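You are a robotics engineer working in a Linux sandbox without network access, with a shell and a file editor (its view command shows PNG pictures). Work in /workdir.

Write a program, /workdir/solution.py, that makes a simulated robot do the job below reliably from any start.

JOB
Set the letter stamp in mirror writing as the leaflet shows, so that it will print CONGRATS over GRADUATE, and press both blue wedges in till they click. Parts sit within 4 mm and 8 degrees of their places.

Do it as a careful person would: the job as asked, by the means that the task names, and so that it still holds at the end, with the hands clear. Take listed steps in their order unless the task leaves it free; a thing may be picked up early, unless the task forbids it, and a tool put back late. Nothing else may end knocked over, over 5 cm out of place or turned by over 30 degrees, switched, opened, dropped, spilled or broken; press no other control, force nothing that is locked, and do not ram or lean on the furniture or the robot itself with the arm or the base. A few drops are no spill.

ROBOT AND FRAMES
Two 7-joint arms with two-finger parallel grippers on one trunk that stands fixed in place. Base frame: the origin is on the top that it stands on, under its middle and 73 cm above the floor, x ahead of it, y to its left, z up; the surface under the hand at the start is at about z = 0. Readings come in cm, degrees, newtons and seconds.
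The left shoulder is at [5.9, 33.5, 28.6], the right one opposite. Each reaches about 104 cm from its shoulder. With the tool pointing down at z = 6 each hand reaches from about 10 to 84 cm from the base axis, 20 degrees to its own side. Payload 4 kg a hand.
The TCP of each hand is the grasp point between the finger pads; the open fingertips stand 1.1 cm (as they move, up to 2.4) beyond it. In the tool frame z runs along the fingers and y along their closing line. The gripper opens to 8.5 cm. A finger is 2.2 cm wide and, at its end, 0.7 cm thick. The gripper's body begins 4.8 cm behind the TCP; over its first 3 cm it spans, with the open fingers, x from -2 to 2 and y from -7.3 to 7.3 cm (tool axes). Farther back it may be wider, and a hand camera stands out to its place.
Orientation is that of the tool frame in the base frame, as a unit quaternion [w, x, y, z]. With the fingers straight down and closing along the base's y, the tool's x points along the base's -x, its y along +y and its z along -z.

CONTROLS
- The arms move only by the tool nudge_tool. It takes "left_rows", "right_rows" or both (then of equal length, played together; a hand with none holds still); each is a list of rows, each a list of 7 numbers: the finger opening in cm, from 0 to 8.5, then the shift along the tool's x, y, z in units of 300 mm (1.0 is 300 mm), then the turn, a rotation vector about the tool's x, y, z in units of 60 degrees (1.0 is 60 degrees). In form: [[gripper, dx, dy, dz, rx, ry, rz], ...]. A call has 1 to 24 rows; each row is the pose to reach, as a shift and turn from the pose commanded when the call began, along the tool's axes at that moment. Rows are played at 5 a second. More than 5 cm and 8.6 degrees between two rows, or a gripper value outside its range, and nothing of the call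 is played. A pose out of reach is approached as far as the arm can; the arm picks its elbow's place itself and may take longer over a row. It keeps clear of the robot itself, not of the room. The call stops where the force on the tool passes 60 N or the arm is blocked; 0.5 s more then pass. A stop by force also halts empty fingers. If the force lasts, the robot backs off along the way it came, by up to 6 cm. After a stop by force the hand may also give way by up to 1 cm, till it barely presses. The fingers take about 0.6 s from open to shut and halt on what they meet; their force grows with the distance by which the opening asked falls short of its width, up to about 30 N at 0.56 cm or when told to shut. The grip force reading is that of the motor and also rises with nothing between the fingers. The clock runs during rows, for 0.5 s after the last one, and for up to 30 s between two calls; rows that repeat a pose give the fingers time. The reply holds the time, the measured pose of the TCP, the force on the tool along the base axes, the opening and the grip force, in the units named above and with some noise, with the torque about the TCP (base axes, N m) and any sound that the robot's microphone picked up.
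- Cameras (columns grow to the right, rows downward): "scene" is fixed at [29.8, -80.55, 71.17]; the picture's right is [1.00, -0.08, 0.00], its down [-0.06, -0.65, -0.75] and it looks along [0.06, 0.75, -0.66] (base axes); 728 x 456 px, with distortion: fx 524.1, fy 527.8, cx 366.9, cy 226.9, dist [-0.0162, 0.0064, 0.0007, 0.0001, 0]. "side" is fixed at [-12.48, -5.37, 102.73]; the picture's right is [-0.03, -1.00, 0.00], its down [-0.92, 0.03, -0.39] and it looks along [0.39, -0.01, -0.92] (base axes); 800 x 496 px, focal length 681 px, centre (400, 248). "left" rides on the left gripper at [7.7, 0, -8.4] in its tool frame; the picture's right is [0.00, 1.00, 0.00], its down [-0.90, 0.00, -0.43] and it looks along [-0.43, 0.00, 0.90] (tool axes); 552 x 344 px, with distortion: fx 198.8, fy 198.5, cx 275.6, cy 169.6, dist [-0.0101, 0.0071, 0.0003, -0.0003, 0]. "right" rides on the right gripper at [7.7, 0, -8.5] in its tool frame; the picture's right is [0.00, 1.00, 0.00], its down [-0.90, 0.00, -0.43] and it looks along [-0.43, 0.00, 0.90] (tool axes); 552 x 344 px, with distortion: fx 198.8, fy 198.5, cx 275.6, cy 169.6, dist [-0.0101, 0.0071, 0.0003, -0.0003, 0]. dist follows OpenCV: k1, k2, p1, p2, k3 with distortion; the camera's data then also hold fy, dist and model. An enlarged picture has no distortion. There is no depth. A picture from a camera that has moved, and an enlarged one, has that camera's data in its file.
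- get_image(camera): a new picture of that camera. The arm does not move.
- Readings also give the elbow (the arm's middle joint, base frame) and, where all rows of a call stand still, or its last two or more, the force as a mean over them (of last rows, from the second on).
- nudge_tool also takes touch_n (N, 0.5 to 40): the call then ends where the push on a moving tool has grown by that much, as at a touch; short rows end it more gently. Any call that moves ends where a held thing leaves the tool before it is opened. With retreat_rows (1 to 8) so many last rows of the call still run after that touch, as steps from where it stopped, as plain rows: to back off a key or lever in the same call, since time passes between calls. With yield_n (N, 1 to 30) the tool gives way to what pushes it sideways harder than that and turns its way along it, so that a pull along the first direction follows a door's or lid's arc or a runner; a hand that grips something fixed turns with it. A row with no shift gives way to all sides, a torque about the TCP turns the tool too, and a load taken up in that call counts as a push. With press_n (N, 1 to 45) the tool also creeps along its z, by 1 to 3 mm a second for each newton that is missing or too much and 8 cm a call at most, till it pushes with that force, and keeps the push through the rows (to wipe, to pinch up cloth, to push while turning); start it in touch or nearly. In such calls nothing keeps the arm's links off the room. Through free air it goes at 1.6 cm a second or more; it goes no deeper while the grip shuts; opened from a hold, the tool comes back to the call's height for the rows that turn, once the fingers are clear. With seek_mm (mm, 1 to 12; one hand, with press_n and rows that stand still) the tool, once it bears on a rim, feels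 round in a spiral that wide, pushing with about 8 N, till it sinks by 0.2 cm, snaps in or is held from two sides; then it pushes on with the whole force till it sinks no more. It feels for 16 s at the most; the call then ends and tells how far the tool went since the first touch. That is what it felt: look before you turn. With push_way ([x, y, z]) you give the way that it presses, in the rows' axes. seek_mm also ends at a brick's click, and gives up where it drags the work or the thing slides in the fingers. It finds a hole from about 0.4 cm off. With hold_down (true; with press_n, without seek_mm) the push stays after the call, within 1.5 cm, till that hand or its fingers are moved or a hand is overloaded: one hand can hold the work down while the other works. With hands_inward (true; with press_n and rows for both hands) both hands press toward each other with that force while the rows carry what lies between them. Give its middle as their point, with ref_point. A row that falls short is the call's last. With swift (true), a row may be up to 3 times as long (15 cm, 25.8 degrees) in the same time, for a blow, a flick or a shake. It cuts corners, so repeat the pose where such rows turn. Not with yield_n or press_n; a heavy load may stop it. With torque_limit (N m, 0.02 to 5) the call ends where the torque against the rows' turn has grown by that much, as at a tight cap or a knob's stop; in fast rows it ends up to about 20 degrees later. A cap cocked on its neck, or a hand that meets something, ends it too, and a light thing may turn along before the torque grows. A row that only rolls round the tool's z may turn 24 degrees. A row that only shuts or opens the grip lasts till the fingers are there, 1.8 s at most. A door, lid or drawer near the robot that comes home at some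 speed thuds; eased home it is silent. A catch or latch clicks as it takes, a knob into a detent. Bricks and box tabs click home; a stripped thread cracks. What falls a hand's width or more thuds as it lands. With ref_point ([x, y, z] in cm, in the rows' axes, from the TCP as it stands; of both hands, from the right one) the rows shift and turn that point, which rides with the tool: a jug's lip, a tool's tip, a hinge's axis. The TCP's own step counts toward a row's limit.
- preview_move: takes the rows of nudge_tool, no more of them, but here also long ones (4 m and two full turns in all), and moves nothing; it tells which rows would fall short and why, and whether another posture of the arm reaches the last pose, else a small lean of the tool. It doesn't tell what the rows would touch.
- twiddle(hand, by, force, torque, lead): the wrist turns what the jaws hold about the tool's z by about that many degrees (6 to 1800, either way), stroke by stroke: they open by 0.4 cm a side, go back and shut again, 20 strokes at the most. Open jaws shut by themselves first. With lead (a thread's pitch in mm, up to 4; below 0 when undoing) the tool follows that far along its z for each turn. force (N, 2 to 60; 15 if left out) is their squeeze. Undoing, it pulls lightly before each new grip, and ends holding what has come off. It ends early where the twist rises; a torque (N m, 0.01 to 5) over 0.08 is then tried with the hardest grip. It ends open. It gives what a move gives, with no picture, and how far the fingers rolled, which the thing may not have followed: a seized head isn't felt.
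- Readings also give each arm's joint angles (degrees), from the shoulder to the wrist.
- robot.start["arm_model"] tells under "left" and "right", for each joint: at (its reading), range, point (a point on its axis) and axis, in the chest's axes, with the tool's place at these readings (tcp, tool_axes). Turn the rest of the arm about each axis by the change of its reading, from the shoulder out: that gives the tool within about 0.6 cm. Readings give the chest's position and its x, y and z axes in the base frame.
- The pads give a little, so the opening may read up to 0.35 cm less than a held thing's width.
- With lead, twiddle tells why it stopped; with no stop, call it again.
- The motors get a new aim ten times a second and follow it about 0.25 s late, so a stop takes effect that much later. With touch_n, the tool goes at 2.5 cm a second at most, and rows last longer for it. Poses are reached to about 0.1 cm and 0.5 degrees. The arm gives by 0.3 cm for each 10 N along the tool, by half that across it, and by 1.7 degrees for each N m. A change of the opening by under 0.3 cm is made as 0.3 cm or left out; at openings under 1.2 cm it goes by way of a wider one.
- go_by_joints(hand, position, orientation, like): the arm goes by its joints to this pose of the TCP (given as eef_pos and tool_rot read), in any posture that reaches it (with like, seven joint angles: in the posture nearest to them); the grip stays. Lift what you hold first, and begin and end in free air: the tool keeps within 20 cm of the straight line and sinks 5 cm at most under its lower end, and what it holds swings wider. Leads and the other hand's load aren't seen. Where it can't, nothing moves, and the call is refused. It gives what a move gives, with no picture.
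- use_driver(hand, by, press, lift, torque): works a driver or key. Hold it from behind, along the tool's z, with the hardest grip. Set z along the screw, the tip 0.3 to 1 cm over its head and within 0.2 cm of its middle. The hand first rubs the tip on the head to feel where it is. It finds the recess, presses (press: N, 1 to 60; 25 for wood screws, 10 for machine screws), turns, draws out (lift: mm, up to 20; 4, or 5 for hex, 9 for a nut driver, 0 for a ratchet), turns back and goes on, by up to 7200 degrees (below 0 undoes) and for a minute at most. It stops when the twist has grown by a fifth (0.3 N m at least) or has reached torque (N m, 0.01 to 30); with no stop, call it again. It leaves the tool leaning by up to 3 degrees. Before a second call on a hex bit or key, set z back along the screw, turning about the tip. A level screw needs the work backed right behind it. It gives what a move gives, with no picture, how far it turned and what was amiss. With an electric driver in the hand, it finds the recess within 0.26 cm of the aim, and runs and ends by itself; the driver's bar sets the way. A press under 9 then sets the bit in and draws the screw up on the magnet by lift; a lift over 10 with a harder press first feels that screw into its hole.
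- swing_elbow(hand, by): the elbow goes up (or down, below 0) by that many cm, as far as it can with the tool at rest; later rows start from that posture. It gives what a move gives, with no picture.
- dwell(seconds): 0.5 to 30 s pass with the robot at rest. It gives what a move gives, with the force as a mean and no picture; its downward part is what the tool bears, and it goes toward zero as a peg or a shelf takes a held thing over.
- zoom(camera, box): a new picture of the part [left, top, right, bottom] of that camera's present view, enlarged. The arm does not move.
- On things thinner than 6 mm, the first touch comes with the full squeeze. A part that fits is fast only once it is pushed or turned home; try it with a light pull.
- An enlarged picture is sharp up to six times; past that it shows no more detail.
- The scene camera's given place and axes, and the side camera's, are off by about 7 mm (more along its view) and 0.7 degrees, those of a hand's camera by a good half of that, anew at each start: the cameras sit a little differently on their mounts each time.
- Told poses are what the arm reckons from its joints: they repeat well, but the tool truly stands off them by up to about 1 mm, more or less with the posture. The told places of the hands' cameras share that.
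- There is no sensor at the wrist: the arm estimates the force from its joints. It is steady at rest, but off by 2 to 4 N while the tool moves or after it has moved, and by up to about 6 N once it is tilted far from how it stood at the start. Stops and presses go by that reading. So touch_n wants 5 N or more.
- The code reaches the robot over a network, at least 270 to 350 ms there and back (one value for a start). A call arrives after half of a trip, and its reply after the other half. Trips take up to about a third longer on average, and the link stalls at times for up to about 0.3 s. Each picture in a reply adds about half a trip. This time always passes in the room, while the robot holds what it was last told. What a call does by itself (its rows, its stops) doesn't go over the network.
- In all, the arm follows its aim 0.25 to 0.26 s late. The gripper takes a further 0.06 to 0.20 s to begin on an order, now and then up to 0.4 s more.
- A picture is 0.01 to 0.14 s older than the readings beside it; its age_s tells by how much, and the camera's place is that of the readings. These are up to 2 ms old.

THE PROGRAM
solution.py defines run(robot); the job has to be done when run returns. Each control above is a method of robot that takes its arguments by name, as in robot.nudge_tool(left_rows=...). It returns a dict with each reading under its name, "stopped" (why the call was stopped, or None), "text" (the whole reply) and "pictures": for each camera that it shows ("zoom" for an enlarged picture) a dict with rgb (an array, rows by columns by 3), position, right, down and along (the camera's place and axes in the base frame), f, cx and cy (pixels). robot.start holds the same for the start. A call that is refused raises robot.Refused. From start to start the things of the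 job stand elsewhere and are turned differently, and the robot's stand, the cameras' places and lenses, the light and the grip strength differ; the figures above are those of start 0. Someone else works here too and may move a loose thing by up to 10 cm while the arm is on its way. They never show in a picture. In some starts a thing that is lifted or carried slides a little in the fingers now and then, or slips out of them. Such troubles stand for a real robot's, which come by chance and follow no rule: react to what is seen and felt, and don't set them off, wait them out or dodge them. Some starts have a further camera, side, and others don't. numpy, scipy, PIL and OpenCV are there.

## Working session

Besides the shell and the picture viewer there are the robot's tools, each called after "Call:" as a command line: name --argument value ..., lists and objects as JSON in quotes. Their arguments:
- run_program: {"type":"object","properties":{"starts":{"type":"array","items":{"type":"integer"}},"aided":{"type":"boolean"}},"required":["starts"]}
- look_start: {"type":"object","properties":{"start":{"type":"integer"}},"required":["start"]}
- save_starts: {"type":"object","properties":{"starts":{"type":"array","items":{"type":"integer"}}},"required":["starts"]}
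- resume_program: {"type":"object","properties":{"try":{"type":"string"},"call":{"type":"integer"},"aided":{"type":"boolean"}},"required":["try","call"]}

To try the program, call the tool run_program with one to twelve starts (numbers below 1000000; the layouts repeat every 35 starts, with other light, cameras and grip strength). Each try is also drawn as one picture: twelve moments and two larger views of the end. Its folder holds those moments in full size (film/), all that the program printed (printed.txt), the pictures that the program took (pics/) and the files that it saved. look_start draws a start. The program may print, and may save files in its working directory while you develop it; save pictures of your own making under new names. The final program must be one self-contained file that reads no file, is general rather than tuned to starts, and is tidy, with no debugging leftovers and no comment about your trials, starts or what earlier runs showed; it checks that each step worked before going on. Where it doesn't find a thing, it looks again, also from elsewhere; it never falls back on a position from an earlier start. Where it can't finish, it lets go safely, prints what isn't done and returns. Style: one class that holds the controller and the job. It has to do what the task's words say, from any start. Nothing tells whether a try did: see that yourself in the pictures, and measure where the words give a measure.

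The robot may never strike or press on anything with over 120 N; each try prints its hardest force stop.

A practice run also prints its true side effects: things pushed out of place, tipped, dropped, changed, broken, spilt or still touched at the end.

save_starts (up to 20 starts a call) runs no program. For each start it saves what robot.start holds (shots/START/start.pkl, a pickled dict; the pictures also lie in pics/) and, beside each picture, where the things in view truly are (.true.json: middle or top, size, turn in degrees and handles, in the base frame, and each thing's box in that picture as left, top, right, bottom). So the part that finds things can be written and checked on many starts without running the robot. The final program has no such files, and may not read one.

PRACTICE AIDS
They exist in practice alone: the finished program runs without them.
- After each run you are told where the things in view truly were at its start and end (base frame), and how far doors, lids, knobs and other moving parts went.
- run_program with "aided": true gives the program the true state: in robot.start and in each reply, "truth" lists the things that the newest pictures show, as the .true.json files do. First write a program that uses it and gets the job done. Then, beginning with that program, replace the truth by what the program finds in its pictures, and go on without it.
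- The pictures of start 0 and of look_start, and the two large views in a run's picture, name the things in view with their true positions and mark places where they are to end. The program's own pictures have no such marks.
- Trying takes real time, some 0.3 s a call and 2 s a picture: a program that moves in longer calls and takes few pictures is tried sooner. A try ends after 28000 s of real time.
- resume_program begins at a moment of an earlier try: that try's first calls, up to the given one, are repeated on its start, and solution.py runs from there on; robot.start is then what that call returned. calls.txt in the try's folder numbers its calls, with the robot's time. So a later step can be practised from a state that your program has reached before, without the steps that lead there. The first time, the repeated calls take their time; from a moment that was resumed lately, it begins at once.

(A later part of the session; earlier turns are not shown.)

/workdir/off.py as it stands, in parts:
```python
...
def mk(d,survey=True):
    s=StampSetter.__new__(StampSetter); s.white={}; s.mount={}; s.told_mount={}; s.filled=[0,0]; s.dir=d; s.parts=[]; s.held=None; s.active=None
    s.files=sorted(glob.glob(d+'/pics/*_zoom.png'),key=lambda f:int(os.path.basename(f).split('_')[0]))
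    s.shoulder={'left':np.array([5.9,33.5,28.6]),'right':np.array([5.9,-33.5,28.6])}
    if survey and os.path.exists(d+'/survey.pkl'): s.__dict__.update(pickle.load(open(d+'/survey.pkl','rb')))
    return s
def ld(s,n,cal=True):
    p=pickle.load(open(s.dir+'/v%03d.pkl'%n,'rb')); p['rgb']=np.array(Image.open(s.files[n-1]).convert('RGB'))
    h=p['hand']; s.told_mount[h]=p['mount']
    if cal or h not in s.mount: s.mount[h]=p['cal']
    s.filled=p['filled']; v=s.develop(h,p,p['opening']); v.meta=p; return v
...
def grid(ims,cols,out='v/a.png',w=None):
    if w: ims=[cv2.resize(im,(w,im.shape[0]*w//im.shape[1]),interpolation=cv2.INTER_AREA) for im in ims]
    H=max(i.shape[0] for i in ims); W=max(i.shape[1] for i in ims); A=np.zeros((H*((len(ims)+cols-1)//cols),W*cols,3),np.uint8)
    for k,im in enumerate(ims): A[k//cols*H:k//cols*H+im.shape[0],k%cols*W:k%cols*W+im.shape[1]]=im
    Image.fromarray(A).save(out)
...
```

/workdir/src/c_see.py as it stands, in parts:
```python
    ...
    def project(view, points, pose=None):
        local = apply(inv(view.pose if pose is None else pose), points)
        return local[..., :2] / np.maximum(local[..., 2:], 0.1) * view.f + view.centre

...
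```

View /workdir/runs/014_start4/film.png

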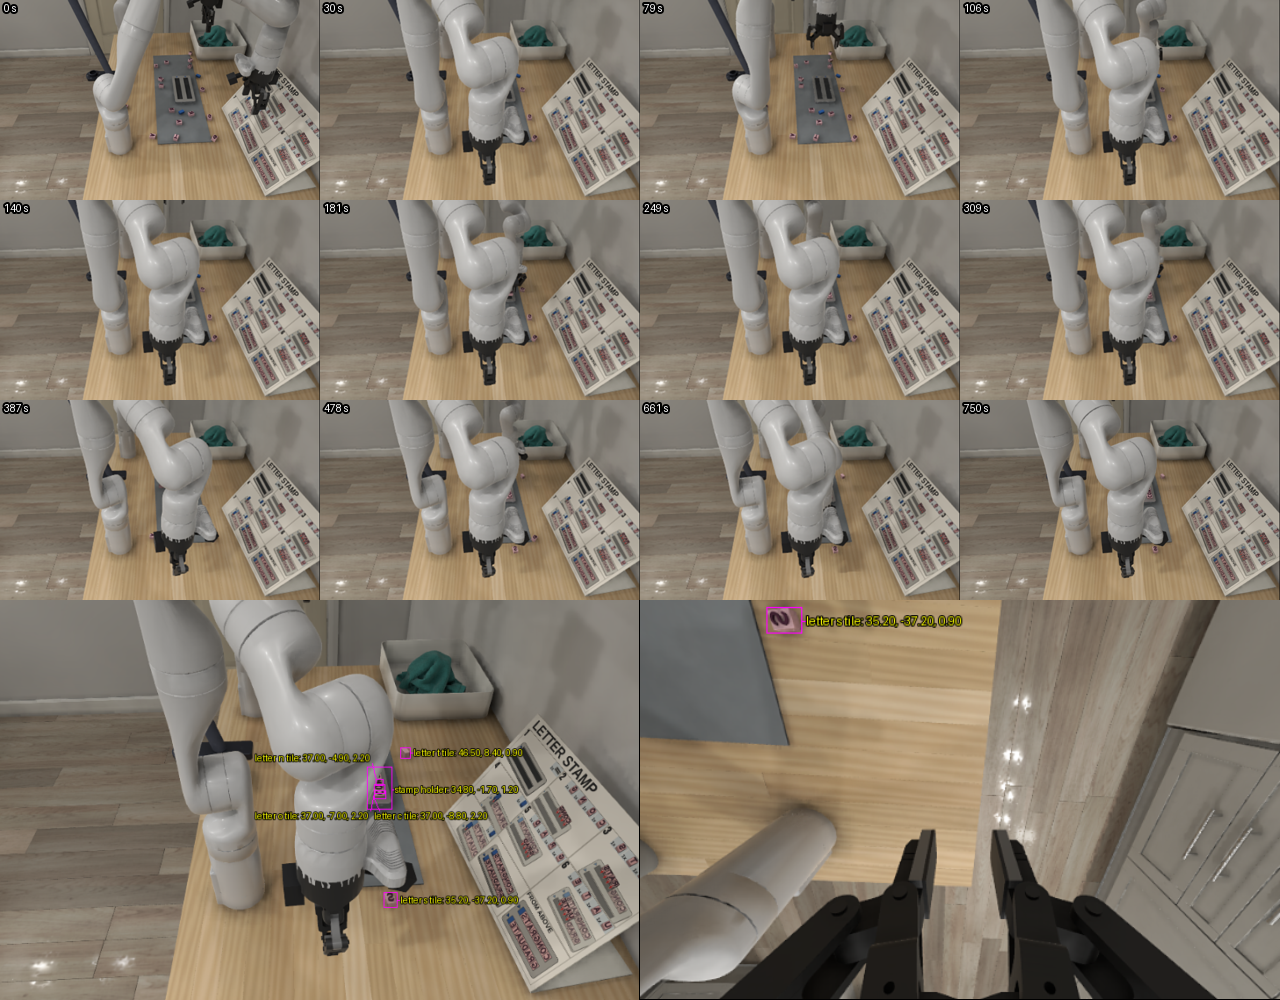

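```bash
cd /workdir && sed -n '/^FILL 0 A/,/^FILL 1 R/p' runs/014_start4/log.txt | grep -v '^identify' | cut -c1-200 | sed 's/err \[[^]]*\] //' | head -120
```

```text
FILL 0 A t 317.8
PLAN direct left A [30.48, -23.29, 1.0, -0.44, 0.31, -87.62] s0.84 v1.00 cost 0.064 grip [-0.3, 0.0, 2.53, 0.0, -0.0, 180.0] open 3.3 1.9s
play left 6 True t 321.6 at [30.5, -23.09, 8.06] F [1.4, 0.5, -0.7] w 3.27 None  [64.0, 53.0, -4.0, 65.0, 3.0, 62.0, 20.0]
view 69 left f 1024.9
play left 2 True t 324.2 at [30.44, -22.93, 5.78] F [0.2, 0.2, -0.8] w 3.27 None {'touch_n': 10}
play left 4 True t 325.9 at [30.42, -22.92, 3.75] F [1.0, 2.1, 0.1] w 3.27 None {'touch_n': 10}
play left 2 True t 327.5 at [30.44, -22.93, 3.79] F [1.2, 2.2, 0.3] w 2.41 None 
play left 2 True t 328.9 at [30.42, -22.92, 7.18] F [1.3, 1.1, -0.8] w 2.41 None 
play left 7 True t 331.2 at [36.91, 0.77, 7.08] F [0.9, 0.2, -1.2] w 2.41 None  [42.0, 37.0, -6.0, 104.0, 5.0, 40.0, 39.0]
view 70 left f 1178.2
grip A [-0.06, 0.07, -0.01, 0.24, 0.45, 0.03] tight 0.836 loose 0.844 [-0.11, 0.08, -0.11, 0.22, -0.19, -0.11]
view 71 left f 199.3
holder True [0.05, -0.01, 0.01, 0.03, 0.1, -0.06] 0.947 0.638
play left 1 True t 333.9 at [36.87, 1.15, 6.49] F [0.2, 0.6, 0.1] w 2.41 None 
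play left 1 True t 334.9 at [36.87, 1.13, 5.54] F [1.8, 0.6, 0.1] w 2.41 None 
play left 3 True t 336.5 at [36.89, 1.11, 4.88] F [1.7, 1.3, -0.3] w 2.41 None 
play left 3 True t 337.9 at [36.87, 0.73, 4.78] F [1.2, 1.6, -0.7] w 2.41 None 
play left 2 True t 339.4 at [36.87, 0.73, 4.78] F [0.8, 1.3, -0.6] w 2.97 None 
play left 3 True t 340.8 at [36.93, 0.76, 9.32] F [0.8, 0.3, -0.1] w 2.97 None 
view 72 left f 1191.9
is_set True A [0.07, -0.05, 0.01, -0.61, -1.82, 0.07] 0.813
DONE A 34.464
FILL 0 T t 340.8
play left 21 True t 347.8 at [21.99, 58.07, 24.84] F [0.7, 0.8, 0.7] w 2.97 None  [-20.0, 2.0, 40.0, 116.0, -2.0, 62.0, 64.0]
PLAN direct right T [21.71, 18.82, 0.89, 0.62, -0.76, -172.57] s0.95 v1.00 cost 0.407 grip [-0.3, 0.0, 2.53, 0.0, -0.0, 0.0] open 3.3 7.3s
play right 40 True t 359.1 at [21.79, 19.0, 8.22] F [1.7, -0.5, -0.2] w 3.33 None  [68.0, 45.0, -9.0, 83.0, 8.0, 53.0, -72.0]
view 73 right f 969.9
play right 2 True t 362.6 at [22.33, 18.81, 5.7] F [-1.4, -1.0, -1.9] w 3.33 None {'touch_n': 10}
play right 4 True t 364.3 at [22.27, 18.86, 3.76] F [0.5, -0.1, -1.2] w 3.33 None {'touch_n': 10}
play right 2 True t 365.9 at [22.28, 18.85, 3.76] F [0.9, -0.1, -0.6] w 2.41 None 
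play right 2 True t 367.3 at [22.27, 18.88, 7.25] F [1.0, -2.0, -2.0] w 2.41 None 
play right 11 True t 370.4 at [36.87, 2.56, 7.4] F [-0.2, -1.4, -0.7] w 2.41 None  [29.0, 43.0, -32.0, 99.0, 29.0, 47.0, 16.0]
view 74 right f 1096.2
grip T [0.12, 0.09, 0.02, -0.07, -0.86, 0.24] tight 0.674 loose 0.677 [-0.02, 0.03, 0.02, 0.02, -1.29, 0.17]
view 75 right f 199.3
holder True [0.0, 0.04, -0.25, 0.16, -0.25, -0.21] 0.996 0.583
play right 1 True t 373.1 at [36.79, 2.93, 6.44] F [0.8, -0.6, -1.4] w 2.41 None 
play right 1 True t 374.1 at [36.83, 2.95, 5.54] F [-0.2, -3.1, -1.3] w 2.41 None 
play right 1 True t 375.2 at [36.91, 2.94, 5.57] F [0.3, -1.8, -0.8] w 2.41 None 
play right 3 True t 376.6 at [36.89, 2.92, 4.89] F [1.4, 0.0, -0.3] w 2.41 None 
play right 3 True t 378.0 at [36.89, 2.63, 4.75] F [3.5, -0.1, -1.1] w 2.41 None 
play right 2 True t 379.5 at [36.77, 2.53, 4.75] F [0.3, -1.0, 0.5] w 2.97 None 
play right 3 True t 380.9 at [36.83, 2.52, 9.25] F [0.9, -1.1, -0.8] w 2.97 None 
view 76 right f 1165.6
is_set True T [-0.12, -0.06, 0.03, 0.85, -0.36, 0.27] 0.86
DONE T 52.353
FILL 0 S t 380.9
play right 21 True t 387.8 at [22.01, -57.98, 25.06] F [-0.3, -0.9, -1.5] w 2.97 None  [-66.0, 3.0, -9.0, 115.0, 0.0, 62.0, 60.0]
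PREVIEW left hand would fall short: row 1, 2, 3, 4, 5, 6, 7, 8, 9 (row 1: joint 4 at its end (1 is at the shoulder); short by 50.0 cm and 11.0 degrees; another posture of the arm reaches the last pose
INFEASIBLE left 0.417 [-0.3, 0.0, 2.53, 0.0, -0.0, 180.0]
PREVIEW left hand would fall short: row 1, 2, 3, 4, 5, 6, 7, 8, 9, 10, 11, 12 (row 1: the arm would meet the robot's body; short by 49.9 cm and 11.0 degrees; another posture of the arm reaches the las
INFEASIBLE left 0.503 [-0.3, 0.0, 2.53, 0.0, -0.0, 0.0]
PREVIEW left hand would fall short: row 1, 2, 3, 4, 5, 6, 7, 8, 9 (row 1: joint 4 at its end (1 is at the shoulder); short by 50.0 cm and 11.0 degrees; another posture of the arm reaches the last pose
INFEASIBLE left 0.817 [-0.3, 0.0, 2.53, 0.0, -0.0, 180.0]
PREVIEW left hand would fall short: row 1, 2, 3, 4, 5, 6, 7, 8, 9, 10, 11, 12 (row 1: the arm would meet the robot's body; short by 49.9 cm and 11.0 degrees; another posture of the arm reaches the las
INFEASIBLE left 0.903 [-0.3, 0.0, 2.53, 0.0, -0.0, 0.0]
PLAN direct left S [6.62, -12.59, 0.47, -0.06, -0.27, 160.67] s0.85 v1.00 cost 0.916 grip [0.08, -0.0, 2.65, 18.82, -0.0, 179.01] open 3.3 12.0s
play left 42 True t 402.7 at [7.5, -12.91, 7.58] F [-0.5, -0.2, -0.6] w 3.27 None  [71.0, 42.0, -16.0, 96.0, -0.0, 49.0, -64.0]
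view 77 left f 1024.9
play left 2 True t 405.3 at [7.19, -12.58, 5.52] F [-0.1, -0.2, -0.4] w 3.27 None {'touch_n': 10}
play left 5 True t 407.1 at [6.84, -12.45, 3.57] F [0.5, 0.1, -1.2] w 3.27 None {'touch_n': 10} [71.0, 45.0, -16.0, 99.0, -1.0, 42.0, -63.0]
play left 2 True t 408.6 at [6.79, -12.44, 3.57] F [0.4, 0.1, -0.6] w 2.41 None 
play left 2 True t 410.6 at [6.81, -12.47, 7.19] F [-0.8, -0.3, -1.8] w 2.41 None 
play left 12 True t 413.8 at [36.93, 4.09, 7.08] F [1.6, 0.1, 0.0] w 2.41 None  [33.0, 42.0, -24.0, 100.0, 28.0, 55.0, 18.0]
view 78 left f 1178.2
grip S [0.01, 0.07, -0.01, 0.14, 0.84, 0.37] tight 0.744 loose 0.745 [0.05, 0.08, 0.02, 0.14, 0.92, 0.44]
view 79 left f 199.3
holder True [0.01, -0.11, 0.23, -0.19, 0.1, 0.26] 0.865 0.641
play left 1 True t 416.6 at [36.78, 4.48, 6.53] F [0.1, 0.0, -0.2] w 2.41 None 
play left 1 True t 417.8 at [36.78, 4.43, 5.65] F [-1.6, 0.8, 0.6] w 2.41 None 
play left 3 True t 419.2 at [36.8, 4.45, 4.93] F [-1.1, -0.1, -0.3] w 2.41 None 
play left 3 True t 420.6 at [36.81, 4.12, 4.89] F [0.7, 1.6, 2.0] w 2.41 None 
play left 2 True t 422.1 at [36.82, 4.05, 4.78] F [-0.4, 0.5, -0.7] w 2.97 None 
play left 3 True t 423.5 at [36.81, 3.16, 9.34] F [-0.4, -1.0, -1.5] w 2.97 None 
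view 80 left f 1185.4
is_set True S [0.04, -0.03, 0.02, -0.66, -1.03, -0.55] 0.779
DONE S 52.447
FILL 0 wedge t 423.5
PLAN direct left wedge [44.11, 9.04, 0.84, 2.52, -4.23, 49.12] s1.00 v1.00 cost 0.131 grip [-0.5, 0.0, 2.53, 0.0, -0.0, 180.0] open 3.3 2.0s
play left 19 True t 430.1 at [43.41, 8.18, 7.7] F [-1.1, 0.7, -1.1] w 3.27 None  [44.0, 36.0, 11.0, 104.0, -3.0, 40.0, -82.0]
view 81 left f 1015.5
play left 2 True t 432.7 at [43.88, 8.8, 5.37] F [1.3, 0.6, -0.6] w 3.27 None {'touch_n': 10}
play left 4 True t 434.4 at [43.76, 8.68, 3.33] F [-0.4, 0.9, 0.6] w 3.27 None {'touch_n': 10}
play left 2 True t 435.8 at [43.77, 8.69, 3.33] F [-0.5, 0.8, 0.7] w 2.41 None 
play left 2 True t 437.0 at [43.83, 8.75, 7.11] F [0.1, 1.4, -1.6] w 2.41 None 
play left 18 True t 441.5 at [36.82, 6.39, 7.05] F [-1.4, 1.6, -1.1] w 2.41 None  [19.0, 38.0, -32.0, 112.0, 30.0, 39.0, 21.0]
view 82 left f 1178.2
grip wedge [-0.07, 0.07, -0.01, 0.04, 3.8, 0.5] tight 0.978 loose 1.0 [0.01, 0.09, -0.0, -0.22, 6.51, 0.39]
view 83 left f 199.3
holder True [-0.02, 0.03, 0.0, -0.14, 0.09, -0.08] 0.896 0.63
play left 1 True t 444.0 at [36.91, 6.43, 6.46] F [0.2, 0.1, -1.3] w 2.41 None 
play left 1 True t 445.1 at [36.87, 6.41, 5.44] F [-0.6, 1.0, 0.1] w 2.41 None 
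play left 3 True t 447.2 at [36.85, 6.45, 4.94] F [-0.3, 0.1, -0.5] w 2.41 None 
play left 1 True t 448.3 at [36.92, 6.43, 4.76] F [0.0, 0.1, -0.1] w 2.41 None 
play left 2 True t 449.7 at [36.91, 6.43, 4.75] F [0.0, 0.1, 0.0] w 2.97 None 
play left 3 True t 451.2 at [36.88, 6.7, 9.21] F [1.1, -0.2, -1.2] w 2.97 None 
view 84 left f 1191.9
is_set True wedge [0.1, 0.01, 0.03, -0.06, -0.32, -0.09] 0.583
DONE wedge 39.782
play left 1 True t 453.3 at [36.99, 6.32, 10.24] F [0.9, 1.0, -1.3] w 0.0 None 
play left 2 True t 454.5 at [36.99, 6.32, 10.24] F [0.8, 1.0, -1.3] w 0.0 None 
play left 3 True t 457.2 at [36.95, 6.27, 5.71] F [0.1, 0.3, -1.0] w 0.0 None {'touch_n': 10}
play left 6 True t 459.2 at [36.97, 6.18, 5.02] F [-2.7, 1.5, 12.6] w 0.0 None {'press_n': 12} [20.0, 40.0, -30.0, 112.0, 32.0, 37.0, 20.0]
play left 6 True t 461.3 at [36.97, 6.17, 5.01] F [-2.9, 3.3, 21.4] w 0.0 None {'press_n': 20} [20.0, 40.0, -30.0, 112.0, 32.0, 37.0, 20.0]
play left 6 True t 463.3 at [36.99, 6.15, 5.0] F [-4.1, 4.5, 28.2] w 0.0 None {'press_n': 28} [20.0, 40.0, -30.0, 112.0, 32.0, 37.0, 20.0]
play left 6 True t 465.4 at [37.01, 6.13, 4.99] F [-6.0, 6.4, 37.4] w 0.0 None {'press_n': 36} [20.0, 40.0, -30.0, 112.0, 32.0, 36.0, 20.0]
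play left 6 True t 467.4 at [37.05, 6.11, 4.97] F [-7.2, 6.3, 43.9] w 0.0 None {'press_n': 44} [20.0, 40.0, -30.0, 112.0, 32.0, 36.0, 20.0]
play left 3 False t 468.8 at [36.85, 6.46, 8.15] F [-0.1, 0.3, -1.0] w 0.0 None  heard: thud
play left 12 True t 472.1 at [36.97, 5.91, 10.25] F [1.2, 0.8, -1.8] w 0.0 None  [35.0, 30.0, -8.0, 109.0, 6.0, 42.0, -47.0]
play left 2 True t 473.3 at [36.97, 5.92, 10.25] F [0.8, 0.7, -1.2] w 0.0 None 
play left 3 True t 476.0 at [36.96, 6.01, 5.74] F [-0.7, 0.7, -0.3] w 0.0 None {'touch_n': 10}
play left 6 True t 478.0 at [36.9, 5.98, 5.02] F [-2.3, 3.1, 12.2] w 0.0 None {'press_n': 12} heard: snap [36.0, 36.0, -7.0, 112.0, 7.0, 33.0, -48.0]
play left 3 True t 479.6 at [36.98, 6.01, 9.81] F [1.0, 1.3, -1.4] w 0.0 None 
FILL 1 G t 479.6
play left 20 True t 484.8 at [22.15, 58.0, 24.63] F [0.0, 0.9, -1.8] w 0.0 None  [-39.0, 2.0, 19.0, 116.0, -1.0, 61.0, 62.0]
PLAN direct right G [43.99, -32.39, 0.66, 12.19, 3.9, 143.72] s0.81 v1.00 cost 0.884 grip [0.08, 0.0, 2.65, 0.0, 12.0, 0.0] open 3.3 7.0s
play right 10 True t 489.2 at [44.32, -31.86, 7.81] F [-0.1, -1.9, -0.6] w 3.27 None  [10.0, 30.0, 4.0, 116.0, 8.0, 34.0, -49.0]
view 85 right f 968.2
play right 2 True t 492.5 at [44.3, -31.93, 5.47] F [0.9, -1.4, -0.7] w 3.27 None {'touch_n': 10}
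play right 4 True t 494.2 at [44.34, -32.18, 3.46] F [0.9, -2.4, 1.7] w 3.27 None {'touch_n': 10}
```

```bash
cd /workdir && cat > t.py <<'E'
from off import *
s=mk('runs/014_start4')
ims=[]
for n in (80,83,84,87):
    v=ld(s,n); im=v.meta['rgb']
    if v.f<300:
        c=s.project(v,v.meta['holder'][:3,3]); x,y=int(np.clip(c[0]-138,0,276)),int(np.clip(c[1]-86,0,172)); im=im[y:y+172,x:x+276]
    ims.append(cv2.resize(im,(690,430),interpolation=cv2.INTER_CUBIC))
grid(ims,2)
E
python3 t.py; for s in 2 6 7; do grep -A3 press_n runs/014_start$s/log.txt | grep -v '^FILL\|^PLAN' | cut -c1-170 | grep -B1 -A1 press_n; done
```

```text
play left 6 True t 392.0 at [45.76, 2.97, 4.75] err [0.04, -0.03, 0.46, 0.15, 0.17, -0.2] F [-1.7, 1.2, 12.5] w 0.0 None {'press_n': 12} heard: snap [31.0, 45.0, -8.0, 93
play left 3 True t 393.4 at [45.86, 3.14, 9.14] err [-0.13, 0.07, 0.58, 0.15, 0.17, -0.2] F [-2.2, -2.4, 1.0] w 0.0 None 
--
--
play right 6 True t 831.8 at [46.89, 7.6, 4.8] err [-0.02, 0.0, 0.4, 0.1, -0.1, 0.1] F [-1.2, -3.8, 12.3] w 0.0 None {'press_n': 12} heard: snap [20.0, 63.0, -52.0, 74.0,
play right 3 True t 833.3 at [47.05, 7.53, 9.12] err [0.01, 0.04, 0.58, 0.24, 0.12, 0.21] F [0.1, 0.6, -2.8] w 0.0 None 
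play left 6 True t 445.5 at [31.22, 19.3, 5.18] err [-0.07, 0.01, 0.57, 0.06, -0.04, -0.07] F [-1.7, 1.1, 13.1] w 0.0 None {'press_n': 12} head pan, tilt: [34.3, 68.8] [1
play left 6 True t 447.6 at [31.2, 19.26, 5.09] err [-0.04, -0.03, 0.66, 0.06, -0.04, 0.05] F [-3.1, 1.8, 19.4] w 0.0 None {'press_n': 20} head pan, tilt: [34.3, 68.8] he
play left 3 True t 449.0 at [31.27, 19.35, 9.66] err [0.04, 0.06, 0.59, 0.05, 0.07, -0.07] F [-0.3, -0.2, 0.1] w 0.0 None  head pan, tilt: [34.3, 68.8]
--
play right 6 True t 892.5 at [32.39, 15.05, 5.02] err [0.04, -0.15, 0.55, 0.04, 0.15, -0.19] F [0.2, -2.5, 11.7] w 0.0 None {'press_n': 12} head pan, tilt: [34.3, 68.8] h
play right 3 True t 894.0 at [32.61, 14.75, 9.32] err [0.03, 0.19, 0.75, -0.13, -0.22, 0.39] F [1.8, 0.5, -3.0] w 0.0 None  head pan, tilt: [34.3, 68.8]
play right 6 True t 381.1 at [32.28, 12.61, 5.09] err [0.07, -0.02, 0.42, 0.22, -0.08, 0.09] F [0.3, -3.8, 12.1] w 0.0 None {'press_n': 12} heard: snap [84.0, 52.0, 43.0,
play right 3 True t 382.6 at [32.14, 12.55, 9.45] err [-0.07, 0.05, 0.56, 0.11, -0.2, 0.09] F [-0.1, -1.1, -1.7] w 0.0 None 
--
play left 6 True t 709.7 at [33.38, 8.08, 5.23] err [0.23, 0.06, 0.37, -0.02, 0.31, 0.21] F [0.6, 1.9, 12.7] w 0.0 None {'press_n': 12} [83.0, 46.0, 62.0, 122.0, -58.0, 4
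play left 6 True t 711.8 at [33.26, 8.09, 5.04] err [0.11, 0.04, 0.56, -0.12, 0.07, 0.21] F [-1.7, 2.8, 21.6] w 0.0 None {'press_n': 20} [83.0, 47.0, 61.0, 122.0, -58.0, 
play left 6 True t 713.8 at [33.28, 8.08, 5.03] err [0.13, 0.05, 0.57, -0.12, 0.07, 0.09] F [-2.5, 3.2, 27.0] w 0.0 None {'press_n': 28} [83.0, 46.0, 61.0, 122.0, -58.0, 
play left 6 True t 716.0 at [33.29, 8.08, 5.03] err [0.14, 0.05, 0.57, -0.35, 0.18, 0.09] F [-4.2, 2.7, 36.8] w 0.0 None {'press_n': 36} [83.0, 46.0, 61.0, 122.0, -58.0, 
play left 6 True t 718.1 at [33.31, 8.07, 5.02] err [0.16, 0.06, 0.58, -0.47, 0.29, 0.09] F [-4.1, 3.8, 44.2] w 0.0 None {'press_n': 44} [83.0, 46.0, 61.0, 122.0, -58.0, 
play left 3 False t 719.6 at [33.03, 8.14, 8.51] err [-0.12, -0.03, 1.59, 0.34, -0.02, 0.21] F [0.3, 2.1, 1.5] w 0.0 None 
--
--
play left 6 True t 729.0 at [33.33, 8.09, 5.04] err [0.04, 0.12, 0.56, -0.33, 0.07, 0.06] F [-2.2, 2.0, 10.2] w 0.0 None {'press_n': 12} heard: snap [68.0, 37.0, 37.0, 12
play left 3 True t 730.5 at [33.48, 8.23, 9.75] err [-0.08, -0.04, 0.35, -0.07, -0.16, 0.06] F [2.4, 0.9, -1.1] w 0.0 None 
```

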